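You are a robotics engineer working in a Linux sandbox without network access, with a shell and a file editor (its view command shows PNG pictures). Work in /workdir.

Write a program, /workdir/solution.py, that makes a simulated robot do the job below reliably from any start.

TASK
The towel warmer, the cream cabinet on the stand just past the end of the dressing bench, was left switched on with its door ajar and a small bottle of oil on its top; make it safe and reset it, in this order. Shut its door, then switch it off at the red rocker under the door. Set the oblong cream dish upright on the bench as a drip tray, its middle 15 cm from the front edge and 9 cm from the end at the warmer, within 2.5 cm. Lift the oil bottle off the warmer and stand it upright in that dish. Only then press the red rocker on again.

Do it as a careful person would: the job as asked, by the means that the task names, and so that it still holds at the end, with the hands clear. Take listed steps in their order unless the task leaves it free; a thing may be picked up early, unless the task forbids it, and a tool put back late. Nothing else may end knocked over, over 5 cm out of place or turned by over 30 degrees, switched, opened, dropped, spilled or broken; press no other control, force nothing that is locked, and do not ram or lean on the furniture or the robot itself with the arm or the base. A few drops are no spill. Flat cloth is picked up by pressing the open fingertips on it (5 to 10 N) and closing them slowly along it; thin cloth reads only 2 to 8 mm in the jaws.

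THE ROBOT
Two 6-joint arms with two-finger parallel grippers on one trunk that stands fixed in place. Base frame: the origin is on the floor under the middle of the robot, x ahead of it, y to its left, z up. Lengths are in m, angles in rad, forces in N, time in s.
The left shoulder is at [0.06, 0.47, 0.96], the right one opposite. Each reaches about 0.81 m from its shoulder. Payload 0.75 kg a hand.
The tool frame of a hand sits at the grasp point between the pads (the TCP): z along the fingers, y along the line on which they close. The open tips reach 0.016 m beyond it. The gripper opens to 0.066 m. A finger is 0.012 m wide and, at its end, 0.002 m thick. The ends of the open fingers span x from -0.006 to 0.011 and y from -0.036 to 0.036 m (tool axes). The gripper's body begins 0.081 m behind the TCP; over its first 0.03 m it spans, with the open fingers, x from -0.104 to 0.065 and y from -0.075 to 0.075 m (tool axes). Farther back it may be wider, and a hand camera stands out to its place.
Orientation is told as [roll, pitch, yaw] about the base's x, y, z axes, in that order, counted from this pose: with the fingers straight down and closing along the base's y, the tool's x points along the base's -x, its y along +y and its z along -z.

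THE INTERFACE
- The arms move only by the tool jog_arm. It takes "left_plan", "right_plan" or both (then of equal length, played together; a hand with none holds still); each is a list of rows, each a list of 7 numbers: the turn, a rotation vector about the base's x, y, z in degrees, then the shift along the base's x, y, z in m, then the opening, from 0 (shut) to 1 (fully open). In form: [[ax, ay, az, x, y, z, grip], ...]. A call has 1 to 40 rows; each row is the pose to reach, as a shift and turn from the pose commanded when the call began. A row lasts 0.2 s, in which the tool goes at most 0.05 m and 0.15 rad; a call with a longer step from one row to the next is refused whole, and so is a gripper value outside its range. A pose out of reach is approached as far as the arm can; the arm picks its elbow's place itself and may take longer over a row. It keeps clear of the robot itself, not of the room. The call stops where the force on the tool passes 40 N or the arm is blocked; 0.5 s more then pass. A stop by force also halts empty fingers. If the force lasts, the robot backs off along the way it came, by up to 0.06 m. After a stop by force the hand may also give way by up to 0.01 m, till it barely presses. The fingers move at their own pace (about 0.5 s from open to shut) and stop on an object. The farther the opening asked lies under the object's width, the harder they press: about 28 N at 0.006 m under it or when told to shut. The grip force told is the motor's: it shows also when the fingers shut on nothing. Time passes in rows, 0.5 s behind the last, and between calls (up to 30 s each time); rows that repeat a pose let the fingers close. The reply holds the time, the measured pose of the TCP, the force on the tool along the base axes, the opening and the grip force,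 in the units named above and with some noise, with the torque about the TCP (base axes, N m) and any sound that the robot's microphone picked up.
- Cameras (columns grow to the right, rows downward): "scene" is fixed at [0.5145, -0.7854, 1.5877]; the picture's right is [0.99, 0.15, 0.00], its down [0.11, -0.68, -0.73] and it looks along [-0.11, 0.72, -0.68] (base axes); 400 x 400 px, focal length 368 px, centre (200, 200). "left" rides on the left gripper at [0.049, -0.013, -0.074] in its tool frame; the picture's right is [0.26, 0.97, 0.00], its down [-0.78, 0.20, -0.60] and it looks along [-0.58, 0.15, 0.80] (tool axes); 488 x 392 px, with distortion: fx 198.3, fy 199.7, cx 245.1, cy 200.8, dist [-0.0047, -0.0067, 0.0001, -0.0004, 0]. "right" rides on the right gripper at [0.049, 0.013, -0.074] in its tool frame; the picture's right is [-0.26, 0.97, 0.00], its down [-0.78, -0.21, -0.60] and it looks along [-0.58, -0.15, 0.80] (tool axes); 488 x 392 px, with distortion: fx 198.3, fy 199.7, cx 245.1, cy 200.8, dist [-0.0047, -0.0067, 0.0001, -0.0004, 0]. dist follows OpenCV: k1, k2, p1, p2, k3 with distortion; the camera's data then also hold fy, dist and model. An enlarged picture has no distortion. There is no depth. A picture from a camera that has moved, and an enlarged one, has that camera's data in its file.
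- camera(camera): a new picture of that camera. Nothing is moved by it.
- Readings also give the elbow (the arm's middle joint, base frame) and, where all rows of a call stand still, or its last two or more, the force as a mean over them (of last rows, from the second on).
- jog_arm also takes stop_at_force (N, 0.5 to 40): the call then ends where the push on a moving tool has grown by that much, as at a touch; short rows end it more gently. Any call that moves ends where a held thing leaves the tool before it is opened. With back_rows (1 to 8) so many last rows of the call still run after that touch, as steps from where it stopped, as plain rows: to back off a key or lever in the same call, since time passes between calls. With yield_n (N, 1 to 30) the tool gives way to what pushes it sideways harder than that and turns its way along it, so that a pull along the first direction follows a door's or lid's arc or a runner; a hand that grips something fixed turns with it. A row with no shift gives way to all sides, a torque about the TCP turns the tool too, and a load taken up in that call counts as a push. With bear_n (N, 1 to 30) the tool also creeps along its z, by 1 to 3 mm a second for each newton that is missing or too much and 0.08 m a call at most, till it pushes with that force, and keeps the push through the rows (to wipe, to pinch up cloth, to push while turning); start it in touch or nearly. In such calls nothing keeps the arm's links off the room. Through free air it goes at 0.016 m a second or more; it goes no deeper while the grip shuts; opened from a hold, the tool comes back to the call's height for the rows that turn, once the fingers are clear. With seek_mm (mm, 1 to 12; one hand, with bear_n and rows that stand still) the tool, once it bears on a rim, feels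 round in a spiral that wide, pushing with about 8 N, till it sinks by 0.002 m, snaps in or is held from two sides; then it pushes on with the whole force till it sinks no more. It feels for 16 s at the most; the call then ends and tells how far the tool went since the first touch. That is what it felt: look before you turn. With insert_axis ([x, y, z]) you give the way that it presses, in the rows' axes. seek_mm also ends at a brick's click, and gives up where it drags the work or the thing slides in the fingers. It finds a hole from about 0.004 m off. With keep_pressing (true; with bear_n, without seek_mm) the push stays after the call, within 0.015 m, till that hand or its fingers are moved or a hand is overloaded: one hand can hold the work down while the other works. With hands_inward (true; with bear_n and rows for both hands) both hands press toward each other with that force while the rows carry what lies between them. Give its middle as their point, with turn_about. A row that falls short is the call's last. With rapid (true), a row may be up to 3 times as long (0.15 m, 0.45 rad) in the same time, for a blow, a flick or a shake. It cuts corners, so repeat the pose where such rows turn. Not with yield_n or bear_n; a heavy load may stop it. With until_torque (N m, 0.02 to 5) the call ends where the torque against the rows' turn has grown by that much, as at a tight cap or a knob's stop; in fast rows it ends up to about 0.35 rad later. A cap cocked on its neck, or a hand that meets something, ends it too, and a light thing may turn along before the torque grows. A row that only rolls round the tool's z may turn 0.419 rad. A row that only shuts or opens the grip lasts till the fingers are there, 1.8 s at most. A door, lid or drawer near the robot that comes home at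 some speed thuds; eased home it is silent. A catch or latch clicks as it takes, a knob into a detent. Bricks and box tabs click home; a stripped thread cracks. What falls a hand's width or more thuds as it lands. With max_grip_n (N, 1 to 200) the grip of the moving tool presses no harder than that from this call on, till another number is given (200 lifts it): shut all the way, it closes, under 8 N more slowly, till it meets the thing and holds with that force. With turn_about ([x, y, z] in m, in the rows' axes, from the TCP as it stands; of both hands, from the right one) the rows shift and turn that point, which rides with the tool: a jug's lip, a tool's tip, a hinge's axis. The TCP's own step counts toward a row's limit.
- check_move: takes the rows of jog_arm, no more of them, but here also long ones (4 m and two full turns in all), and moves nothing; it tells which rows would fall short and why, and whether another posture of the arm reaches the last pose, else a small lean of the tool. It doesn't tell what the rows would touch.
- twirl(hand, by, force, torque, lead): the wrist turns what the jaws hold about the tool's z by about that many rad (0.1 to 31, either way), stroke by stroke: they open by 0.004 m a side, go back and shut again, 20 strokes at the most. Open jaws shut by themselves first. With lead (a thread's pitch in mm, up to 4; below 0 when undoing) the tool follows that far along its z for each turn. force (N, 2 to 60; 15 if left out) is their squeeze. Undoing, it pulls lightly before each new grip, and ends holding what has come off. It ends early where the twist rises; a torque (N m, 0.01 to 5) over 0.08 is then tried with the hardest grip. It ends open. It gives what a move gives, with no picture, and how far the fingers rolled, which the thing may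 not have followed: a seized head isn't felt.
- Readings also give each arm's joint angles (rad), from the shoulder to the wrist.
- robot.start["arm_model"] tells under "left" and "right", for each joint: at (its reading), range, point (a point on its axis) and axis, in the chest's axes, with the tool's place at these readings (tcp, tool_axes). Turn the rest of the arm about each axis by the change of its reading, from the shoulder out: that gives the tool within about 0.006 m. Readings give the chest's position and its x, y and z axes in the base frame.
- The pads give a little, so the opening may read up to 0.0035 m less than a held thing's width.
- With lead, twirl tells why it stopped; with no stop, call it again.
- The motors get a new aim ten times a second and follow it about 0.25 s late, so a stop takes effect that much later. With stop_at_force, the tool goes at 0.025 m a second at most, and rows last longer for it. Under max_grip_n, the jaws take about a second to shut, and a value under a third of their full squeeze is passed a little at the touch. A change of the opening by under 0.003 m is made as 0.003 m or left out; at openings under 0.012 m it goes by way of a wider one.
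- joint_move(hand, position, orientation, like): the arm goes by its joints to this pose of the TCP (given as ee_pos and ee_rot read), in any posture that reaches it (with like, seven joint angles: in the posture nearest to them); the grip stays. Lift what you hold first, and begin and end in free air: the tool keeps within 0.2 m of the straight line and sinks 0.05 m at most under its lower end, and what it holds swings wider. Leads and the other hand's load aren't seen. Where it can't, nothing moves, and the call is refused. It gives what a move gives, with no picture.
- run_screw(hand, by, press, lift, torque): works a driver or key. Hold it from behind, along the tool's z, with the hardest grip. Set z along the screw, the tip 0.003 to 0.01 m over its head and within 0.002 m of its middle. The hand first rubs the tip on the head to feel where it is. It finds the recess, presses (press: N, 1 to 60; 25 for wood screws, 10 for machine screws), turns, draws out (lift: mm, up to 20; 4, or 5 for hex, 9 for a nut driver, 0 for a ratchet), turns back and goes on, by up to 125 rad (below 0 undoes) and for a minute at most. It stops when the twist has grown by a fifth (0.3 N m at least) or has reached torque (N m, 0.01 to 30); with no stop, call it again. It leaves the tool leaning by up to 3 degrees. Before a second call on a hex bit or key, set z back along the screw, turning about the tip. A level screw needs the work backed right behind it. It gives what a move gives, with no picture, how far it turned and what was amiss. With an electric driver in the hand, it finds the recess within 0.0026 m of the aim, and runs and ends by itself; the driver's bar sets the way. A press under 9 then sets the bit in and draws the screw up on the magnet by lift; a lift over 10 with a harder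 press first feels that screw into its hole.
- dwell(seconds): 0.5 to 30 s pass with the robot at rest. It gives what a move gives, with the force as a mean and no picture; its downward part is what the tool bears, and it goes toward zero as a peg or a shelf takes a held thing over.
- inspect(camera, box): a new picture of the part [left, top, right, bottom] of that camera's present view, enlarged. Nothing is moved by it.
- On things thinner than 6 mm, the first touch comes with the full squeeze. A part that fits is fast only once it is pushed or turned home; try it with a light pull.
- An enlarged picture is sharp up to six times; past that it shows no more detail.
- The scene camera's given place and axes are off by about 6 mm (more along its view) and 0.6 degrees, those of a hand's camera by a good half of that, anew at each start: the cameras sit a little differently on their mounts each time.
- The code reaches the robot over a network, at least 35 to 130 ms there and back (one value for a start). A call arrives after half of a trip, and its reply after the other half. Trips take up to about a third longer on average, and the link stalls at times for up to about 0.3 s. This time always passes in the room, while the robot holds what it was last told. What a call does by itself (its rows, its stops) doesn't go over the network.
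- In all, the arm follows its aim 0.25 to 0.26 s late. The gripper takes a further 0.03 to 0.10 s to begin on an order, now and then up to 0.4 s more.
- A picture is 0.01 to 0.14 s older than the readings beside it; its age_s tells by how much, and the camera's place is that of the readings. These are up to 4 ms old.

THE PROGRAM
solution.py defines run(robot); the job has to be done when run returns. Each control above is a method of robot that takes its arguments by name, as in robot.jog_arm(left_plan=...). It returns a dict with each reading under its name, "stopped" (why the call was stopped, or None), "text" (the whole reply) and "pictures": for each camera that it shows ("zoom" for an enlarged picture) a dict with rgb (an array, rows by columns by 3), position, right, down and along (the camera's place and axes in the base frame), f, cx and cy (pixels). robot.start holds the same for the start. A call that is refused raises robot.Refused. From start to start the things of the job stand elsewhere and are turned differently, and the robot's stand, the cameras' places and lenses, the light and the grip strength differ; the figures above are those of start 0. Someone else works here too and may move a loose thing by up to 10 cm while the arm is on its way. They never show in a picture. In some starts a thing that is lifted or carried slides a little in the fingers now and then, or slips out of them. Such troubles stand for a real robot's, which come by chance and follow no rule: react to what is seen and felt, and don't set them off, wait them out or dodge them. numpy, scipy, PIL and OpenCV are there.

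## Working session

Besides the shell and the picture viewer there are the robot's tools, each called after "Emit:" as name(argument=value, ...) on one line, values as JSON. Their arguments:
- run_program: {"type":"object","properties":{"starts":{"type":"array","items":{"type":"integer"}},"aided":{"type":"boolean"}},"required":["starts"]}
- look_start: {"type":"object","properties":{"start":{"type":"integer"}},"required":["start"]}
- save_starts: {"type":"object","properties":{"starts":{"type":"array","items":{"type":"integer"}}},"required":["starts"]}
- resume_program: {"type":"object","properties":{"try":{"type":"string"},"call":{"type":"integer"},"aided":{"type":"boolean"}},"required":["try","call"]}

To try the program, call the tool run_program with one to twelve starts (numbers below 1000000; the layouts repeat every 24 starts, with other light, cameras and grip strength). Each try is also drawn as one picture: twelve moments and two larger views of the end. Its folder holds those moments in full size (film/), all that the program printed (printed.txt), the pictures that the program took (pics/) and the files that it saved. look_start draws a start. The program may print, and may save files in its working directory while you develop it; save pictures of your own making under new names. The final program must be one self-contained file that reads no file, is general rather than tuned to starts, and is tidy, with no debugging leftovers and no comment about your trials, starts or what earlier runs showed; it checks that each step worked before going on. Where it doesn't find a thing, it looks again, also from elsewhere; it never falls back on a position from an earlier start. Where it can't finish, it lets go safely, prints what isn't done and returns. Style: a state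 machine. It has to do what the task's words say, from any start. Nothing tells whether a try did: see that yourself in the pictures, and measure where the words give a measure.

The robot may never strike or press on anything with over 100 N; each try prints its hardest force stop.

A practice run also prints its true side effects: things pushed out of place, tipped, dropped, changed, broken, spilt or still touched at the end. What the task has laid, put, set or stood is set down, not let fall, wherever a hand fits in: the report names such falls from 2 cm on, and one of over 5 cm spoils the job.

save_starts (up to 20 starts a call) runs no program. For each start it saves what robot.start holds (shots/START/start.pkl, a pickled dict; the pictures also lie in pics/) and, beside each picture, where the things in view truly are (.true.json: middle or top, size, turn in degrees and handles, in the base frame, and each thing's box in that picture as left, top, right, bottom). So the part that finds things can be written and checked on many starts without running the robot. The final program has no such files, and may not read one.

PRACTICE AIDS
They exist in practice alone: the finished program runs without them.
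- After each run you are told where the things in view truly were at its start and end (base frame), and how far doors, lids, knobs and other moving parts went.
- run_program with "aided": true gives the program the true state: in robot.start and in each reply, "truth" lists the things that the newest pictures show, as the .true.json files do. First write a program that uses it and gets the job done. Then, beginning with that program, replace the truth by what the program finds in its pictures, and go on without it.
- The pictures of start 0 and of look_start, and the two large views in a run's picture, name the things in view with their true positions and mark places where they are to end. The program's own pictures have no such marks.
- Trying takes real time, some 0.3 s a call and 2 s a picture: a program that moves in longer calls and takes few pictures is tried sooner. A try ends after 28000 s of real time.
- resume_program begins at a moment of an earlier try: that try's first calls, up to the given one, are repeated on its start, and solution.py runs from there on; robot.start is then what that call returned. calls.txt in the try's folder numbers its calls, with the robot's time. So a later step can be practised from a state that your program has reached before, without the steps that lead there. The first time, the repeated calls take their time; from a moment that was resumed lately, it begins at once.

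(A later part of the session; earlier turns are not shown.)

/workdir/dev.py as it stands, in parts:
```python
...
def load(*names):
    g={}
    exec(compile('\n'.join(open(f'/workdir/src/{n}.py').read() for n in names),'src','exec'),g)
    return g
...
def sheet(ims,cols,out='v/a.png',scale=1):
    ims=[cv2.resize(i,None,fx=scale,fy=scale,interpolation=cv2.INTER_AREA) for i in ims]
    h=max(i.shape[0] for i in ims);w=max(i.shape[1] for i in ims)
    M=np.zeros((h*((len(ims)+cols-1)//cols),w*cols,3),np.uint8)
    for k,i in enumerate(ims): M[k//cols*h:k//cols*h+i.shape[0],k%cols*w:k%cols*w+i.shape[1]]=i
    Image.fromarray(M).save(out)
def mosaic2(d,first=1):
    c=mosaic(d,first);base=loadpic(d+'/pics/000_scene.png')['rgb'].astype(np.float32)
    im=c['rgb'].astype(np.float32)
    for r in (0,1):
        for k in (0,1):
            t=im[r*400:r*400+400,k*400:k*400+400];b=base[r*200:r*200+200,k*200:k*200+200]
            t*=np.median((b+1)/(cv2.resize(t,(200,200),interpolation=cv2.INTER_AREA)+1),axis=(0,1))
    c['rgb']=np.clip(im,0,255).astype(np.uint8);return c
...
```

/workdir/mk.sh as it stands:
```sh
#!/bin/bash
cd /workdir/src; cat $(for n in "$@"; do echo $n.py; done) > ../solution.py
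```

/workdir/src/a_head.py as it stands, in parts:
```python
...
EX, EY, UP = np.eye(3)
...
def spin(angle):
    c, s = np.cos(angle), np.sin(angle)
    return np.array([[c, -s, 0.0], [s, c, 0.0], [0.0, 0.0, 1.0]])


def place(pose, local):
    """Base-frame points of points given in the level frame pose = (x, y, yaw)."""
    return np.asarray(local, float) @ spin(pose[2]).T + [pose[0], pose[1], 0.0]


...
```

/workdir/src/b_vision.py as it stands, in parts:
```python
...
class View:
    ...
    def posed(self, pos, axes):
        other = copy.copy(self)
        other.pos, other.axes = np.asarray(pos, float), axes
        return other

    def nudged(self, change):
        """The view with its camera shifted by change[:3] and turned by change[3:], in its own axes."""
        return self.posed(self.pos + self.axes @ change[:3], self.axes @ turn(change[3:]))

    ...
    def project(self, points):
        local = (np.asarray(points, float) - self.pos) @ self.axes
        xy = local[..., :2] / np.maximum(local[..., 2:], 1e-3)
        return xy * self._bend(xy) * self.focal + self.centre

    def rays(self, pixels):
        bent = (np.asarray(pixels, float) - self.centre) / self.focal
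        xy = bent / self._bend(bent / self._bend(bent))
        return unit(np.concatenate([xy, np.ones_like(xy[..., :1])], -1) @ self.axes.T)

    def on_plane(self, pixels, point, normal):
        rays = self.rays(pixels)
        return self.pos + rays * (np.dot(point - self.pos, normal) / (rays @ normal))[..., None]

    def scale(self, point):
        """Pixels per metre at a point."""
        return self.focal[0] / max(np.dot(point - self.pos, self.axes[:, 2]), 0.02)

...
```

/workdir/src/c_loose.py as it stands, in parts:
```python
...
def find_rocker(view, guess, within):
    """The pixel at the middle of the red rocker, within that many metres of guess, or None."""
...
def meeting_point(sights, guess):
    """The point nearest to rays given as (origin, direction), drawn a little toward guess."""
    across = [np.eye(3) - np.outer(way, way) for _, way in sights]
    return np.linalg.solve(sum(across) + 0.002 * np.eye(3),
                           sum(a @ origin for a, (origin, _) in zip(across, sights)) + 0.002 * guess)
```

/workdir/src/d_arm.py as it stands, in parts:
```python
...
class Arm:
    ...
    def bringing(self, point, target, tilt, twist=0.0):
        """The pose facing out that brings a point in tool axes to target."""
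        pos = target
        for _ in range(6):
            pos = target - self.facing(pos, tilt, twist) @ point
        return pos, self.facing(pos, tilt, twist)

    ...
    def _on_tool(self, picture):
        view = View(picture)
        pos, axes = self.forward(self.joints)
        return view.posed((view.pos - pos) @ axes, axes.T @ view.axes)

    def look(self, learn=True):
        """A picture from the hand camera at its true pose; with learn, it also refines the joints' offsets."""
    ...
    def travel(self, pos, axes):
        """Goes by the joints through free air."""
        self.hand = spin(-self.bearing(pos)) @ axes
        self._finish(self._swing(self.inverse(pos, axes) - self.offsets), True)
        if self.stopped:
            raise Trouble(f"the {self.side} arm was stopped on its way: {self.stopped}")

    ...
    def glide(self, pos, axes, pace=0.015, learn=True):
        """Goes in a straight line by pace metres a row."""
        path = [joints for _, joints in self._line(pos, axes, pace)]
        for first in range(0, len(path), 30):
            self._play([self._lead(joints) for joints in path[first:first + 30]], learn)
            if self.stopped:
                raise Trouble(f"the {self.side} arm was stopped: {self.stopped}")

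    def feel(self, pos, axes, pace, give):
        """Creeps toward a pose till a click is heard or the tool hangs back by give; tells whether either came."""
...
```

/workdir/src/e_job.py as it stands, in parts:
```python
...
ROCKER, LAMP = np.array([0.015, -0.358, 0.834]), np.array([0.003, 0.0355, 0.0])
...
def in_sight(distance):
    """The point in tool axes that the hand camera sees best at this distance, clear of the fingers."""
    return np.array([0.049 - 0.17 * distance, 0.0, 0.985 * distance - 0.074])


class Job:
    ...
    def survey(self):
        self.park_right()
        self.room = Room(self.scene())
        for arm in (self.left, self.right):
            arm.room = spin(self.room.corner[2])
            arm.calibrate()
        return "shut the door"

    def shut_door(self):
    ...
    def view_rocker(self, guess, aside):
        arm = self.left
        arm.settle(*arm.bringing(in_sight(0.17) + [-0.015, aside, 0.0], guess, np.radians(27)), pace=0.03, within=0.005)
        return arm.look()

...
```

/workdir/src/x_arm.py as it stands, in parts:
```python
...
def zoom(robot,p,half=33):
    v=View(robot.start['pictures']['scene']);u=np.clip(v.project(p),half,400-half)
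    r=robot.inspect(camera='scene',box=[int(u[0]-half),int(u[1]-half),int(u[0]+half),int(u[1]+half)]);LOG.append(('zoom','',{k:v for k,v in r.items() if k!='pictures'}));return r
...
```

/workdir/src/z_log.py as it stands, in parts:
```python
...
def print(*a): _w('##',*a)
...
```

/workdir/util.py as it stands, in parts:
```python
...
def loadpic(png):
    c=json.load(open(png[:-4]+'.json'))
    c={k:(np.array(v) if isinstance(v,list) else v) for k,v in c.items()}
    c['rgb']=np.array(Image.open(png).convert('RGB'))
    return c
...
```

View /workdir/v/a.png

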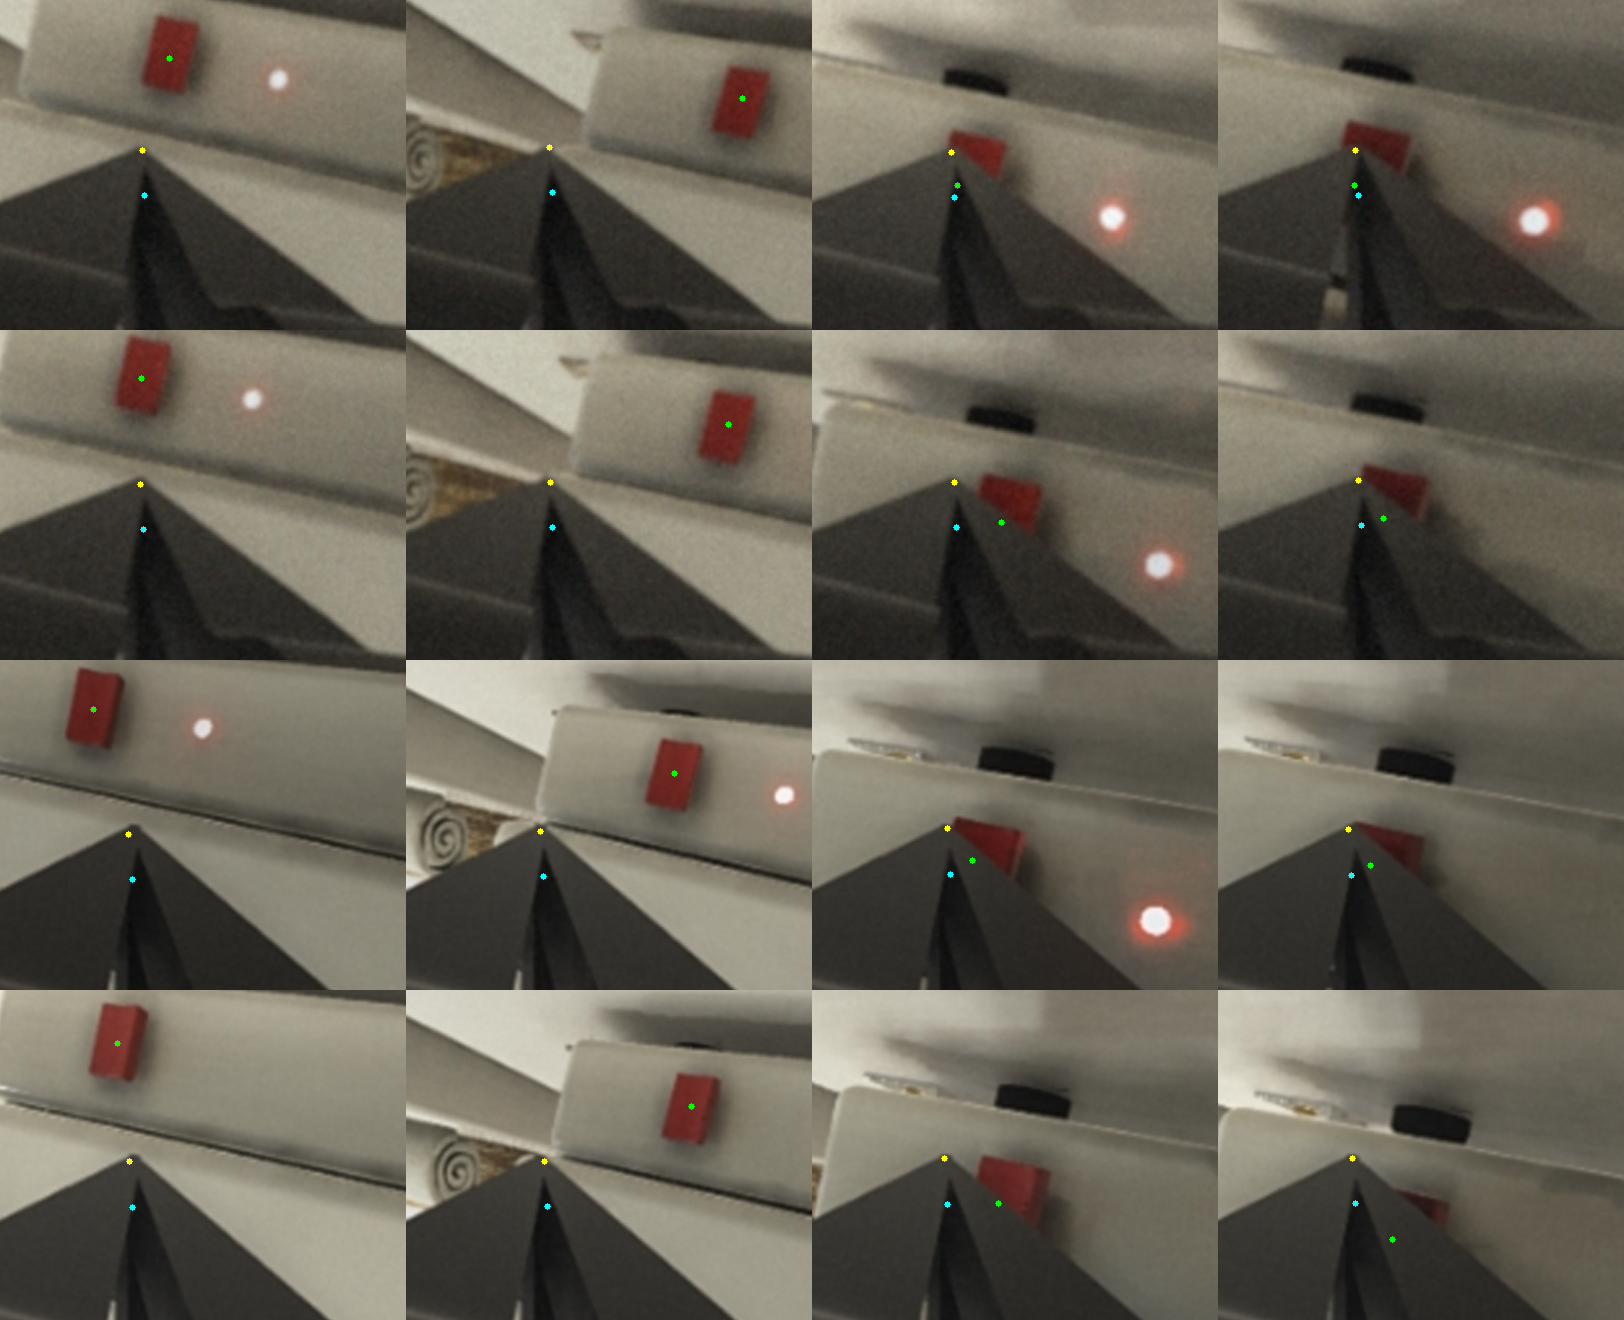

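```bash
cd /workdir && cat > src/x_exp.py <<'E'


def zoom_look(arm, point, half):
    pos, axes = arm.pose
    view = arm.mount.posed(pos + axes @ arm.mount.pos, axes @ arm.mount.axes)
    u, v = view.project(point)
    r = half * view.scale(point)
    pic = arm.robot.inspect(camera=arm.side, box=[int(u - r), int(v - r), int(u + r), int(v + r)])["pictures"]["zoom"]
    z = arm._on_tool(pic).nudged(arm.nudge)
    z = z.posed(pos + axes @ z.pos, axes @ z.axes)
    ZOOM.append((z.rgb, z.pos, z.axes, z.focal, z.centre, arm.pose, point))
    return z
ZOOM = []

def run(robot):
    job = Job(robot)
    job.survey(); job.shut_door()
    arm, room = job.left, job.room
    inward, along, _ = spin(room.warmer[2]).T
    guess = place(room.warmer, ROCKER)
    arm.travel(*arm.bringing(in_sight(0.2), guess + 0.04 * UP, np.radians(27)))
    views = [job.view_rocker(guess, aside) for aside in (0.06, 0.0)]
    rocker = meeting_point([(v.pos, v.rays(find_rocker(v, guess, 0.04))) for v in views], guess)
    tip = np.array([-0.0016, 0.003, 0.0158])
    for on in (False, True):
        for d in ((-0.06, 0.03, 0.035), (-0.045, -0.02, 0.03), (-0.03, 0.03, 0.025), (-0.03, 0.0, 0.025), (-0.02, -0.005, 0.02)):
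            arm.glide(*arm.bringing(tip, rocker + d, np.radians(27)))
            arm.look(False)
            zoom_look(arm, rocker, 0.03)
        spot = rocker + (0.008 if on else -0.003) * along + 0.003 * UP
        arm.glide(*arm.bringing(tip, spot - 0.016 * inward, np.radians(27)), pace=0.005)
        arm.look(False)
        arm.feel(*arm.bringing(tip, spot + 0.02 * inward, np.radians(27)), pace=0.002, give=0.005)
        arm.look(False)
        arm.glide(*arm.bringing(tip, spot - 0.03 * inward, np.radians(27)), pace=0.01, learn=False)
    r = robot.inspect(camera="left", box=[150, 100, 350, 300])
    print([t for t in r["truth"] if "switch" in t["name"]])
    pickle.dump(ZOOM, open("zoom.pkl", "wb"))
E
./mk.sh a_head b_vision c_things c_loose d_arm e_job x_exp z_log
```

```text
(no output)
```

Emit:
run_program(starts=[19,7,13], aided=true)

```text
start 19: the program ran to its end; ended at 30 s after 41 calls; force stops 1, the hardest at 40 N; side effects: none; picture: runs/012_start19/film.png
truly, at the start (base frame, m): towel warmer door middle [0.438, 0.343, 0.999], turned to 25.0 degrees (shut 0.0, open 110.0); soap dish middle [0.501, -0.315, 0.862], turned 180.0 degrees; dressing bench top top [0.79, -0.81, 0.85], turned -180.0 degrees; oil dropper bottle middle [0.58, 0.24, 1.18], turned 180.0 degrees; lid middle [0.58, 0.24, 1.214], turned -180.0 degrees
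truly, at the end (base frame, m): towel warmer door middle [0.527, 0.329, 0.999], turned to -0.0 degrees (shut 0.0, open 110.0); towel warmer switch middle [0.528, 0.18, 0.834], turned to 7.0 degrees (shut -7.0, open 7.0); soap dish middle [0.501, -0.315, 0.862], turned 180.0 degrees; dressing bench top top [0.79, -0.81, 0.85], turned -180.0 degrees; oil dropper bottle middle [0.58, 0.24, 1.18], turned 180.0 degrees; lid middle [0.58, 0.24, 1.214], turned -180.0 degrees
truly, parts that move: towel warmer door turns from 0 (shut) to 110 (open) degrees: 25 at the start, 0 to 25 on the way, -0 at the end; towel warmer switch turns from -7 (shut) to 7 (open) degrees: 7 at the start, 7 to 7 on the way, 7 at the end
EXC <run_path>.Trouble: the left arm was stopped: stopped in row 4 (left hand): the force on the tool passed its limit at 40 N (the readings are from after the stop); the commanded pose is now the measure

start 7: the program ran to its end; ended at 28 s after 38 calls; force stops 1, the hardest at 40 N; side effects: none; picture: runs/012_start7/film.png
truly, at the start (base frame, m): towel warmer door middle [0.438, 0.443, 0.999], turned to 25.0 degrees (shut 0.0, open 110.0); soap dish middle [0.622, -0.184, 0.862], turned 180.0 degrees; dressing bench top top [0.79, -0.71, 0.85], turned -180.0 degrees; oil dropper bottle middle [0.58, 0.34, 1.18], turned 180.0 degrees; lid middle [0.58, 0.34, 1.214], turned -180.0 degrees
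truly, at the end (base frame, m): towel warmer door middle [0.527, 0.429, 0.999], turned to -0.0 degrees (shut 0.0, open 110.0); towel warmer switch middle [0.528, 0.28, 0.834], turned to 7.0 degrees (shut -7.0, open 7.0); soap dish middle [0.622, -0.184, 0.862], turned 180.0 degrees; oil dropper bottle middle [0.58, 0.34, 1.18], turned 180.0 degrees; lid middle [0.58, 0.34, 1.214], turned -180.0 degrees
truly, parts that move: towel warmer door turns from 0 (shut) to 110 (open) degrees: 25 at the start, 0 to 25 on the way, -0 at the end; towel warmer switch turns from -7 (shut) to 7 (open) degrees: 7 at the start, 7 to 7 on the way, 7 at the end
EXC <run_path>.Trouble: the left arm was stopped: stopped in row 1 (left hand): the force on the tool passed its limit at 40 N (the readings are from after the stop); the commanded pose is now the measure

start 13: the program ran to its end; ended at 8 s after 7 calls; force stops 0; side effects: none; picture: runs/012_start13/film.png
truly, at the start (base frame, m): towel warmer door middle [0.388, 0.293, 0.999], turned to 25.0 degrees (shut 0.0, open 110.0); soap dish middle [0.458, -0.288, 0.862], turned 180.0 degrees; oil dropper bottle middle [0.53, 0.19, 1.18], turned 180.0 degrees; lid middle [0.53, 0.19, 1.214], turned -180.0 degrees
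truly, at the end (base frame, m): towel warmer door middle [0.388, 0.293, 0.999], turned to 25.0 degrees (shut 0.0, open 110.0); towel warmer switch middle [0.478, 0.13, 0.834], turned to 7.0 degrees (shut -7.0, open 7.0); soap dish middle [0.458, -0.288, 0.862], turned 180.0 degrees; oil dropper bottle middle [0.53, 0.19, 1.18], turned 180.0 degrees; lid middle [0.53, 0.19, 1.214], turned -180.0 degrees
truly, parts that move: towel warmer door turns from 0 (shut) to 110 (open) degrees: 25 at the start, 25 to 25 on the way, 25 at the end; towel warmer switch turns from -7 (shut) to 7 (open) degrees: 7 at the start, 7 to 7 on the way, 7 at the end
EXC <run_path>.Trouble: the left arm was stopped on its way: stopped (left hand): the arm was blocked (upper arm on something outside); the commanded pose is now the measured one
```

```bash
cd /workdir && for s in 19 7 13; do grep -v truth runs/012_start$s/log.txt | grep -E "^\[" | tail -8 | cut -c1-200; echo; done; ls runs/012_start13/film; python3 -c "
from dev import *
ims=[]
for s in (19,7,13):
    f=sorted(glob.glob(f'runs/012_start{s}/film/*'));print(f)
    im=np.array(Image.open(f'runs/012_start{s}/film.png').convert('RGB'))[600:1000]
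    ims.append(im)
sheet(ims,1)
"
```

```text
[30] look left off=[ 0.8 -0.1 -0.1 -4.9 -0.3 -3.7]
[32] t=25.9 l glide p=[0.4929 0.1998 0.8605] err=[-1.   0.8 -2.8] rot=0.8 w=0.0 F=[10.7, -8.8, -10.6] 
[33] look left off=[ 0.8 -0.1 -0.1 -4.9 -0.3 -3.7]
[35] t=27.3 l glide p=[0.4933 0.1698 0.8641] err=[-0.9  0.1  0.8] rot=0.3 w=0.0 F=[-10.9, 8.4, 5.0] 
[36] look left off=[ 0.8 -0.1 -0.1 -4.9 -0.3 -3.7]
[38] t=28.2 l glide p=[0.5003 0.164  0.8577] err=[-3.9 -0.6 -0.6] rot=0.5 w=0.0 F=[-15.6, 11.2, 5.6] 
[39] look left off=[ 0.8 -0.1 -0.1 -4.9 -0.3 -3.7]
[41] t=29.5 l glide p=[0.5013 0.1591 0.8505] err=[-6.8 -7.4  9.2] rot=1.4 w=0.0 F=[-0.3, -1.2, -5.1] stopped in row 4 (left hand): the force on the tool passed its limit at 40 N (the readings are from

[27] look left off=[ 0.1 -0.  -0.   2.2 -0.1  0.4]
[29] t=24.4 l glide p=[0.4901 0.2718 0.8671] err=[-0.8 -1.5 -0.9] rot=0.3 w=0.0 F=[-11.3, 6.3, 3.9] 
[30] look left off=[ 0.1 -0.  -0.   2.2 -0.1  0.4]
[32] t=25.9 l glide p=[0.5018 0.3098 0.8652] err=[ -3.8 -11.8   2.3] rot=2.3 w=0.0 F=[-1.6, -6.6, 8.3] 
[33] look left off=[ 0.1 -0.  -0.   2.2 -0.1  0.4]
[35] t=27.0 l glide p=[0.5062 0.2935 0.8623] err=[ 0.5  1.  -0.7] rot=0.2 w=0.0 F=[-12.4, 4.8, 5.1] 
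[36] look left off=[ 0.1 -0.  -0.   2.2 -0.1  0.4]
[38] t=28.2 l glide p=[0.5098 0.2871 0.854 ] err=[-5.9 -0.5 -4. ] rot=1.1 w=0.0 F=[10.2, -4.4, -4.6] stopped in row 1 (left hand): the force on the tool passed its limit at 40 N (the readings are from

[1] t=2.1 r travel p=[ 0.1709 -0.6837  1.1643] err=[1.8 0.4 4.3] rot=1.5 w=0.066 F=[3.6, -5.8, 3.9] 
[7] t=7.6 l travel p=[0.2962 0.2755 1.0637] err=[ 7.3  8.1 -5.4] rot=2.8 w=0.066 F=[0.9, 1.1, -5.1] stopped (left hand): the arm was blocked (upper arm on something outside); the commanded pose is now

00_0s.png
01_0s.png
02_2s.png
03_2s.png
04_2s.png
05_2s.png
06_8s.png
07_8s.png
08_8s.png
09_8s.png
10_8s.png
11_8s.png
['runs/012_start19/film/00_0s.png', 'runs/012_start19/film/01_2s.png', 'runs/012_start19/film/02_2s.png', 'runs/012_start19/film/03_7s.png', 'runs/012_start19/film/04_14s.png', 'runs/012_start19/film/05_14s.png', 'runs/012_start19/film/06_17s.png', 'runs/012_start19/film/07_17s.png', 'runs/012_start19/film/08_23s.png', 'runs/012_start19/film/09_28s.png', 'runs/012_start19/film/10_28s.png', 'runs/012_start19/film/11_30s.png']
['runs/012_start7/film/00_0s.png', 'runs/012_start7/film/01_2s.png', 'runs/012_start7/film/02_2s.png', 'runs/012_start7/film/03_7s.png', 'runs/012_start7/film/04_12s.png', 'runs/012_start7/film/05_12s.png', 'runs/012_start7/film/06_17s.png', 'runs/012_start7/film/07_17s.png', 'runs/012_start7/film/08_23s.png', 'runs/012_start7/film/09_28s.png', 'runs/012_start7/film/10_28s.png', 'runs/012_start7/film/11_28s.png']
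['runs/012_start13/film/00_0s.png', 'runs/012_start13/film/01_0s.png', 'runs/012_start13/film/02_2s.png', 'runs/012_start13/film/03_2s.png', 'runs/012_start13/film/04_2s.png', 'runs/012_start13/film/05_2s.png', 'runs/012_start13/film/06_8s.png', 'runs/012_start13/film/07_8s.png', 'runs/012_start13/film/08_8s.png', 'runs/012_start13/film/09_8s.png', 'runs/012_start13/film/10_8s.png', 'runs/012_start13/film/11_8s.png']
```

View /workdir/v/a.png

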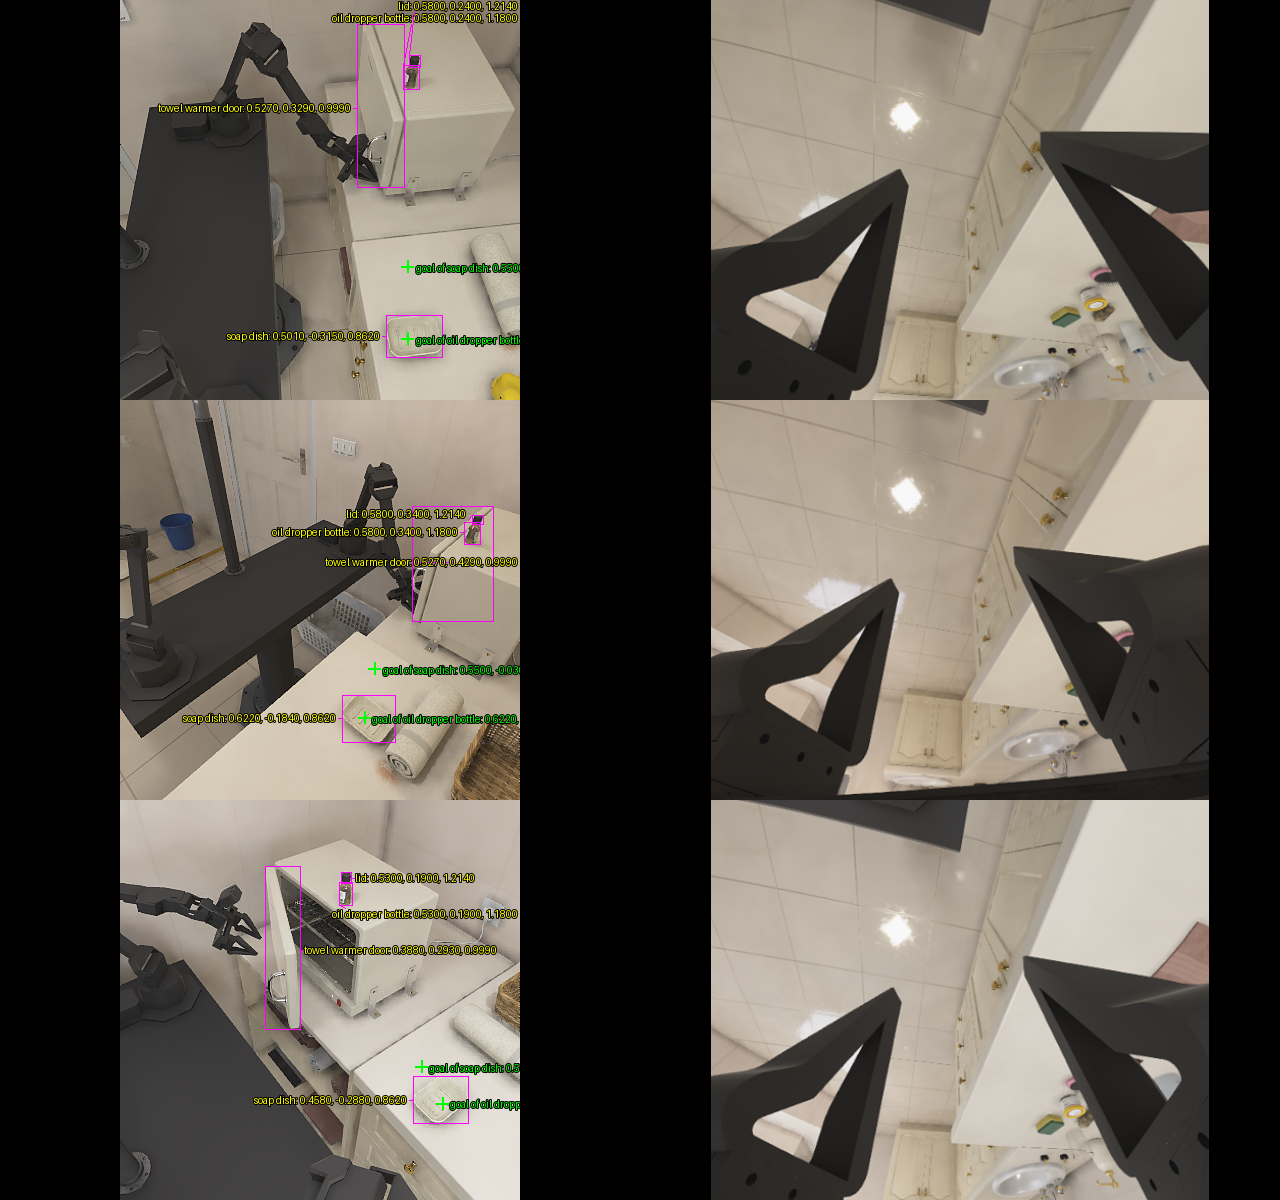

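```bash
cd /workdir && python3 -c "
from dev import *
ims=[]
for f,b in (('012_start19/film/11_30s',(170,70,330,230)),('012_start19/film/08_23s',(170,70,330,230)),('012_start7/film/11_28s',(220,90,380,250)),('012_start13/film/11_8s',(20,40,180,200)),('011_start19/film/03_41s',(60,240,260,400)),('011_start19/film/04_53s',(140,240,340,400))):
    try: im=np.array(Image.open(f'runs/{f}.png').convert('RGB'))
    except Exception as e: print(e);continue
    print(im.shape);k=im.shape[0]/400
    im=im[int(b[1]*k):int(b[3]*k),int(b[0]*k):int(b[2]*k)].astype(float)
    im=(255*(im/255)**0.6).astype(np.uint8)
    ims.append(cv2.resize(im,None,fx=3.2/k,fy=3.2/k,interpolation=cv2.INTER_CUBIC))
sheet(ims,3)
"
```

```text
(400, 640, 3)
(400, 640, 3)
(400, 640, 3)
(400, 640, 3)
(400, 640, 3)
(400, 640, 3)
```

View /workdir/v/a.png

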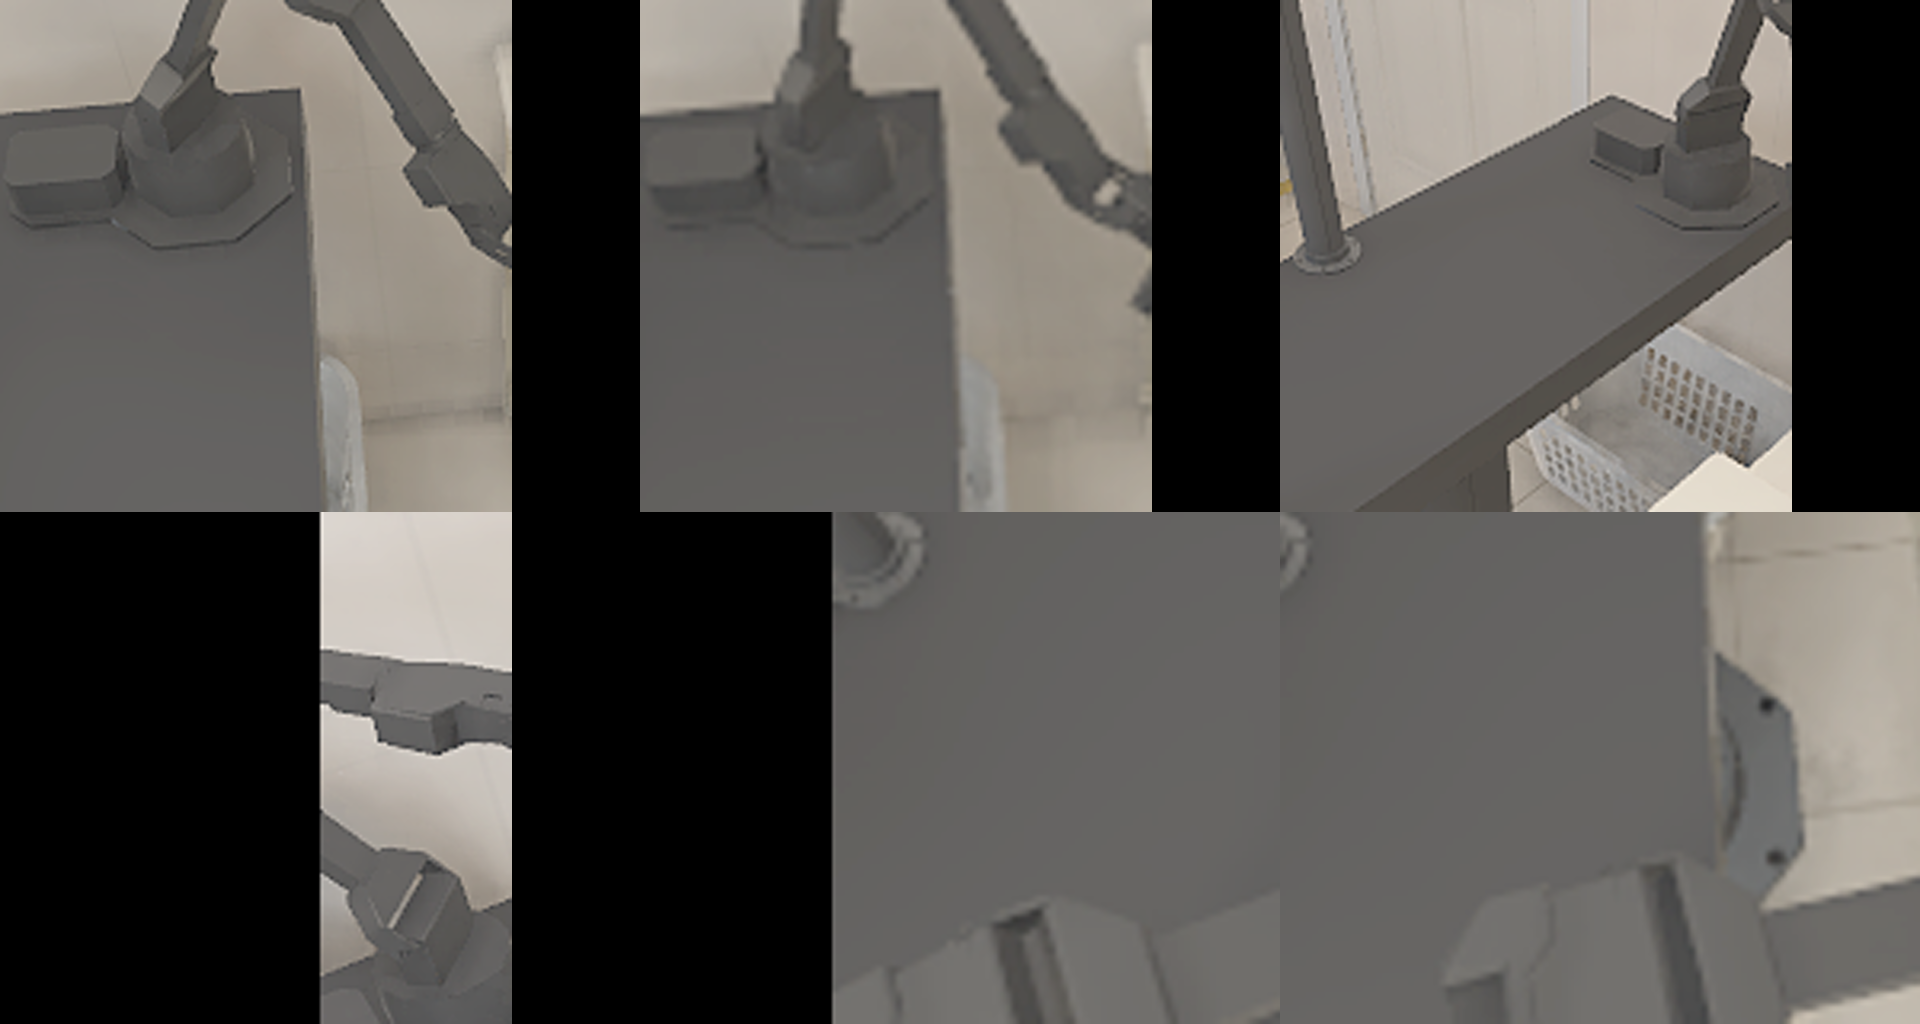

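```bash
cd /workdir && python3 -c "
from dev import *
ims=[]
for f,b in (('012_start19/film/11_30s',(170,70,330,230)),('012_start19/film/08_23s',(170,70,330,230)),('012_start7/film/11_28s',(220,90,380,250)),('012_start13/film/11_8s',(20,40,180,200)),('011_start19/film/03_41s',(100,240,260,400)),('011_start19/film/04_53s',(240,240,400,400))):
    im=np.array(Image.open(f'runs/{f}.png').convert('RGB'))[:,120:520]
    im=im[b[1]:b[3],b[0]:b[2]].astype(float)
    im=(255*(im/255)**0.7).astype(np.uint8)
    ims.append(cv2.resize(im,None,fx=3.2,fy=3.2,interpolation=cv2.INTER_CUBIC))
sheet(ims,3)
"
```

```text
(no output)
```

View /workdir/v/a.png

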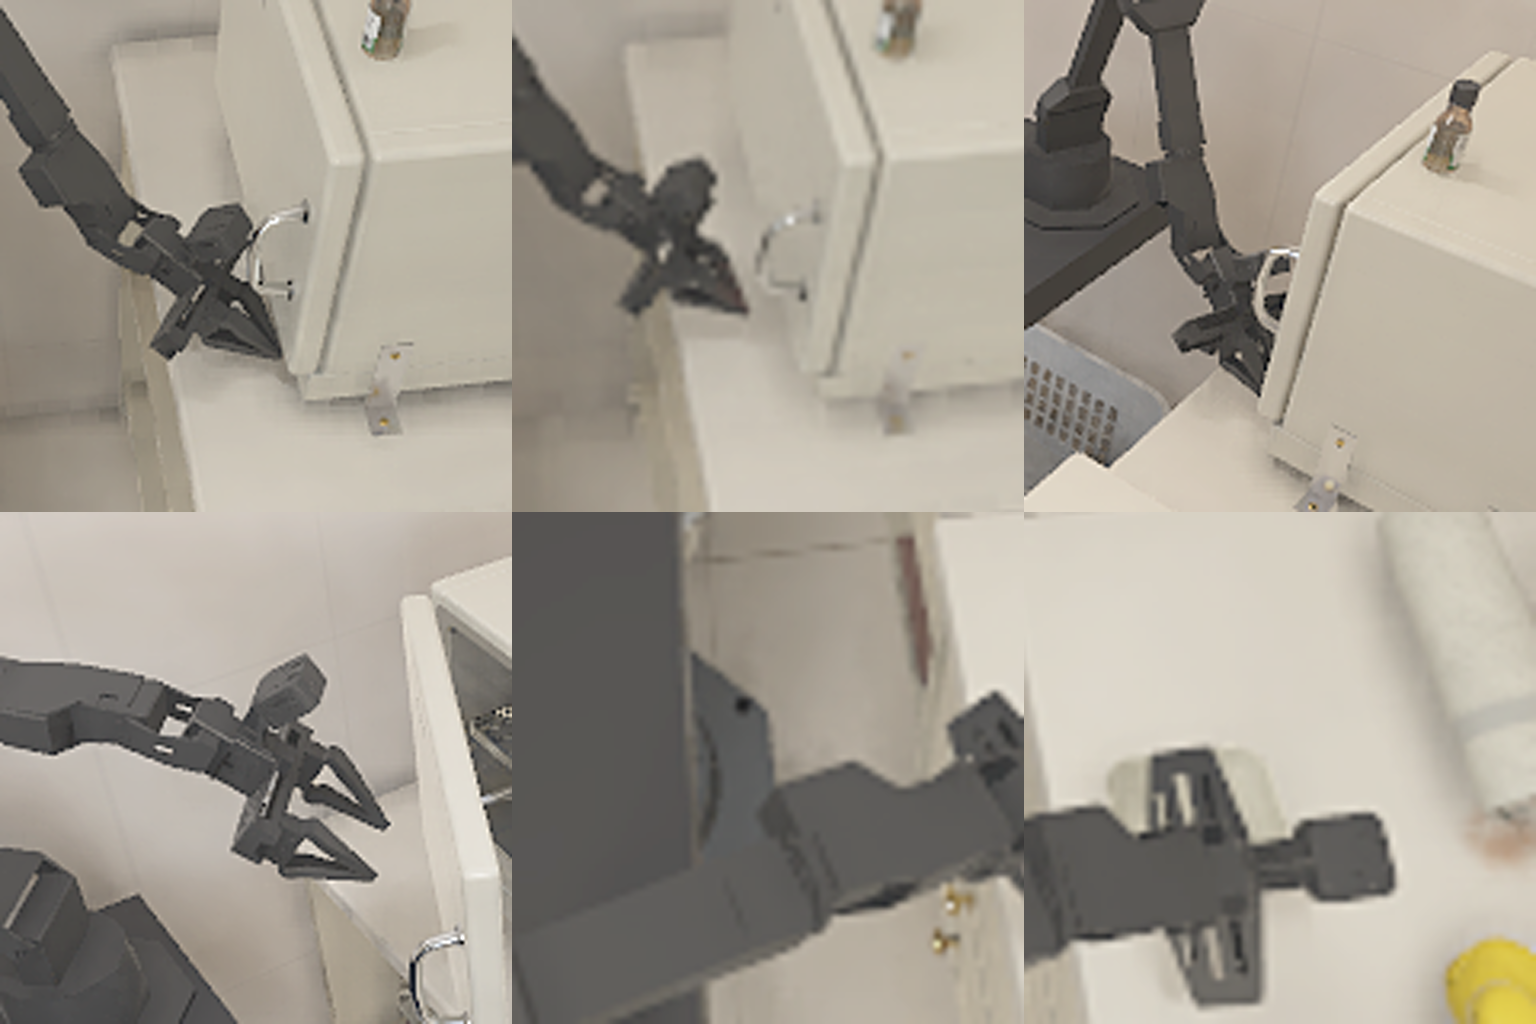

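```bash
cd /workdir && cat > t_r2.py <<'E'
from dev import *
g=load('a_head','b_vision','c_things','c_loose','d_arm')
import re,itertools
ims=[]
def box(im,v,k,b,P,col):
    px=(v.project(P)+.5-b)*k
    for i,j in itertools.combinations(range(8),2):
        if bin(i^j).count('1')==1: cv2.line(im,tuple(px[i].astype(int)),tuple(px[j].astype(int)),col,1,cv2.LINE_AA)
for r,f,b,p,tilt,piv in (('012_start19','11_30s',(190,90),(0.5013,0.1591+.016,0.8505),27,(.513,.538)),('012_start7','11_28s',(240,110),(0.5098,0.2871-.012,0.854),27,(.513,.638)),('012_start13','11_8s',(50,60),(0.2962,0.2755,1.0637),35,(.463,.488))):
    im=np.array(Image.open(f'runs/{r}/film/{f}.png').convert('RGB'))[:,120:520]
    c=loadpic(f'runs/{r}/pics/000_scene.png');room=g['Room'](g['View'](mosaic2(f'runs/{r}')));v=g['View'](c).nudged(room.nudge)
    k=5.5;im=cv2.resize((255*(im[b[1]:b[1]+110,b[0]:b[0]+110]/255)**.7).astype(np.uint8),None,fx=k,fy=k,interpolation=cv2.INTER_CUBIC)
    p=np.array(p);A=g['attitude'](np.arctan2(p[1]-.47,p[0]-.06),np.radians(tilt))
    B=lambda lo,hi:np.array(list(itertools.product(*zip(lo,hi))))
    box(im,v,k,b,p+B((-.104,-.021,-.111),(-.06,.021,-.081))@A.T,(255,0,0))
    box(im,v,k,b,p+B((-.02,-.075,-.111),(.02,.075,-.081))@A.T,(0,255,0))
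    box(im,v,k,b,p+B((-.002,-.003,0),(.008,.003,.016))@A.T,(0,255,255))
    box(im,v,k,b,B((-.045,-.388,.95),(0,-.378,1.05))+[*piv,0],(0,0,255))
    ims.append(im)
sheet(ims,3)
print(json.load(open('shots/19/pics/000_scene.true.json')))
E
python3 t_r2.py
```

```text
{'time_s': 0.0, 'things': [{'name': 'towel warmer door', 'centre': [0.438, 0.343, 0.999], 'handles': [[0.315, 0.208, 1.0]], 'moves': 'turns', 'axis': [0.0, 0.0, -1.0], 'pivot': [0.513, 0.538, 0.97], 'now': 25.0, 'shut_open': [0.0, 110.0], 'box': [188, 25, 251, 184]}, {'name': 'soap dish', 'centre': [0.501, -0.315, 0.862], 'size': [0.125, 0.09, 0.024], 'yaw': 180.0, 'tilt': 0, 'foot_top_z': [0.85, 0.874], 'box': [266, 315, 322, 357]}, {'name': 'dressing bench top', 'top': [0.79, -0.81, 0.85], 'size': [0.74, 1.48], 'yaw': -180.0}, {'name': 'oil dropper bottle', 'centre': [0.58, 0.24, 1.18], 'size': [0.032, 0.032, 0.08], 'yaw': 180.0, 'tilt': 0, 'foot_top_z': [1.14, 1.22], 'box': [283, 65, 299, 89]}, {'name': 'lid', 'centre': [0.58, 0.24, 1.214], 'size': [0.024, 0.024, 0.018], 'yaw': -180.0, 'tilt': 0, 'foot_top_z': [1.205, 1.223], 'box': [289, 55, 300, 67]}]}
```

View /workdir/v/a.png

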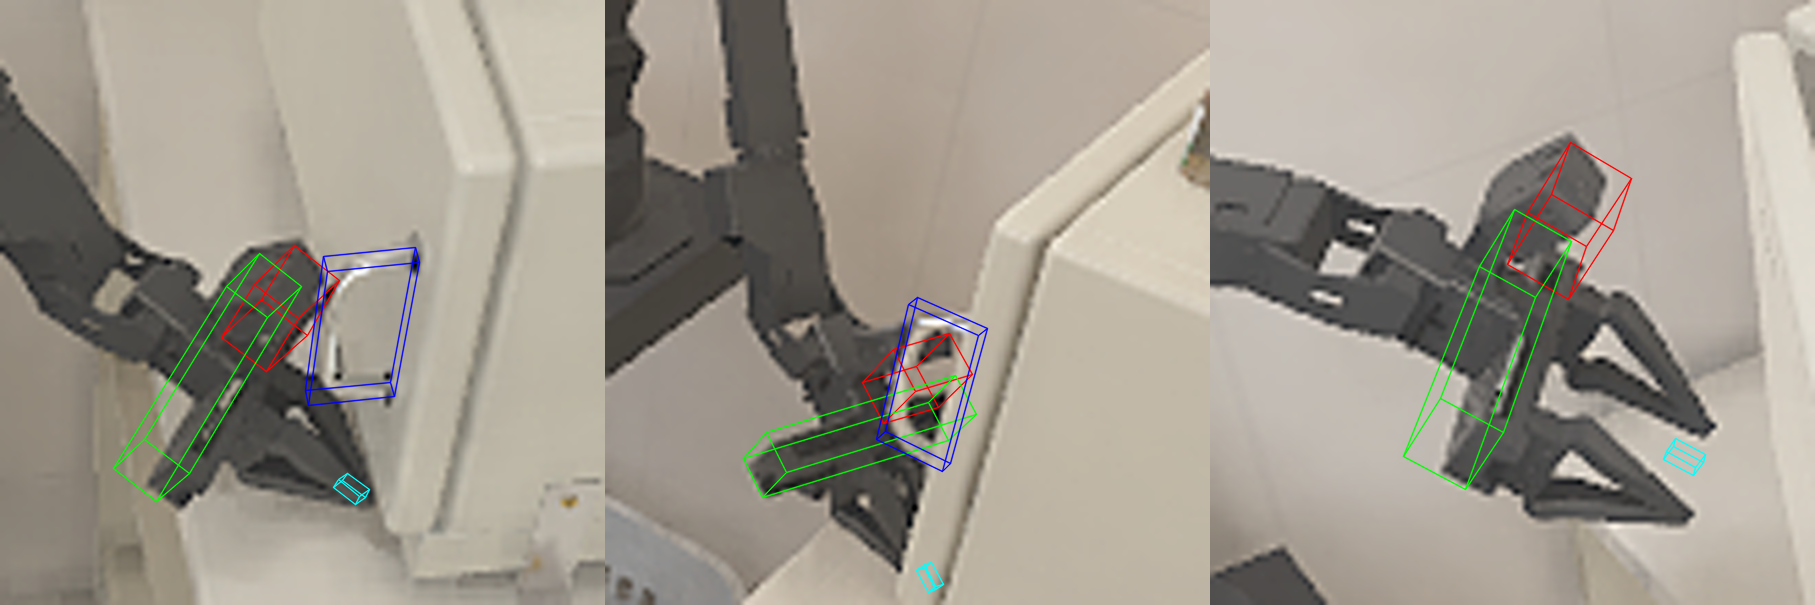

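```bash
cd /workdir && cat > t_r3.py <<'E'
from dev import *
g=load('a_head','b_vision','c_things','c_loose','d_arm')
r='012_start19'
c=loadpic(f'runs/{r}/pics/000_scene.png');room=g['Room'](g['View'](mosaic2(f'runs/{r}')));v=g['View'](c).nudged(room.nudge)
print(v.on_plane(np.array([[205.5,83.5],[236,82.]]),np.array([0,0,.8]),np.array([0,0,1.]))-[.513,.538,0])
ims=[]
for r in ('012_start19','012_start7'):
    for f in sorted(glob.glob(f'runs/{r}/pics/*zoom.png'))[8:]:
        c=loadpic(f);print(f,c['rgb'].shape,c['f'],c.get('fy'),c['cx'],c['cy'],c.get('dist'));ims.append(c['rgb'])
sheet(ims,4)
E
python3 t_r3.py; grep -h "" runs/012_start13/calls.txt | tail -2
```

```text
[[-0.0916  0.1521  0.8   ]
 [ 0.0291  0.1454  0.8   ]]
runs/012_start19/pics/031_zoom.png (392, 488, 3) 1067.8 None 203.7 540.3 None
runs/012_start19/pics/034_zoom.png (392, 488, 3) 818.1 None -46.1 403.0 None
runs/012_start19/pics/037_zoom.png (392, 488, 3) 907.2 None 317.7 449.7 None
runs/012_start19/pics/040_zoom.png (392, 488, 3) 812.0 None 125.0 415.3 None
runs/012_start19/pics/044_zoom.png (392, 488, 3) 763.8 None 124.1 363.9 None
runs/012_start7/pics/031_zoom.png (392, 488, 3) 1082.3 None 307.4 585.5 None
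runs/012_start7/pics/034_zoom.png (392, 488, 3) 904.4 None -14.3 445.0 None
runs/012_start7/pics/037_zoom.png (392, 488, 3) 896.1 None 264.5 498.3 None
runs/012_start7/pics/040_zoom.png (392, 488, 3) 846.6 None 171.3 445.8 None
6 2.3 s inspect
7 7.6 s joint_move
```

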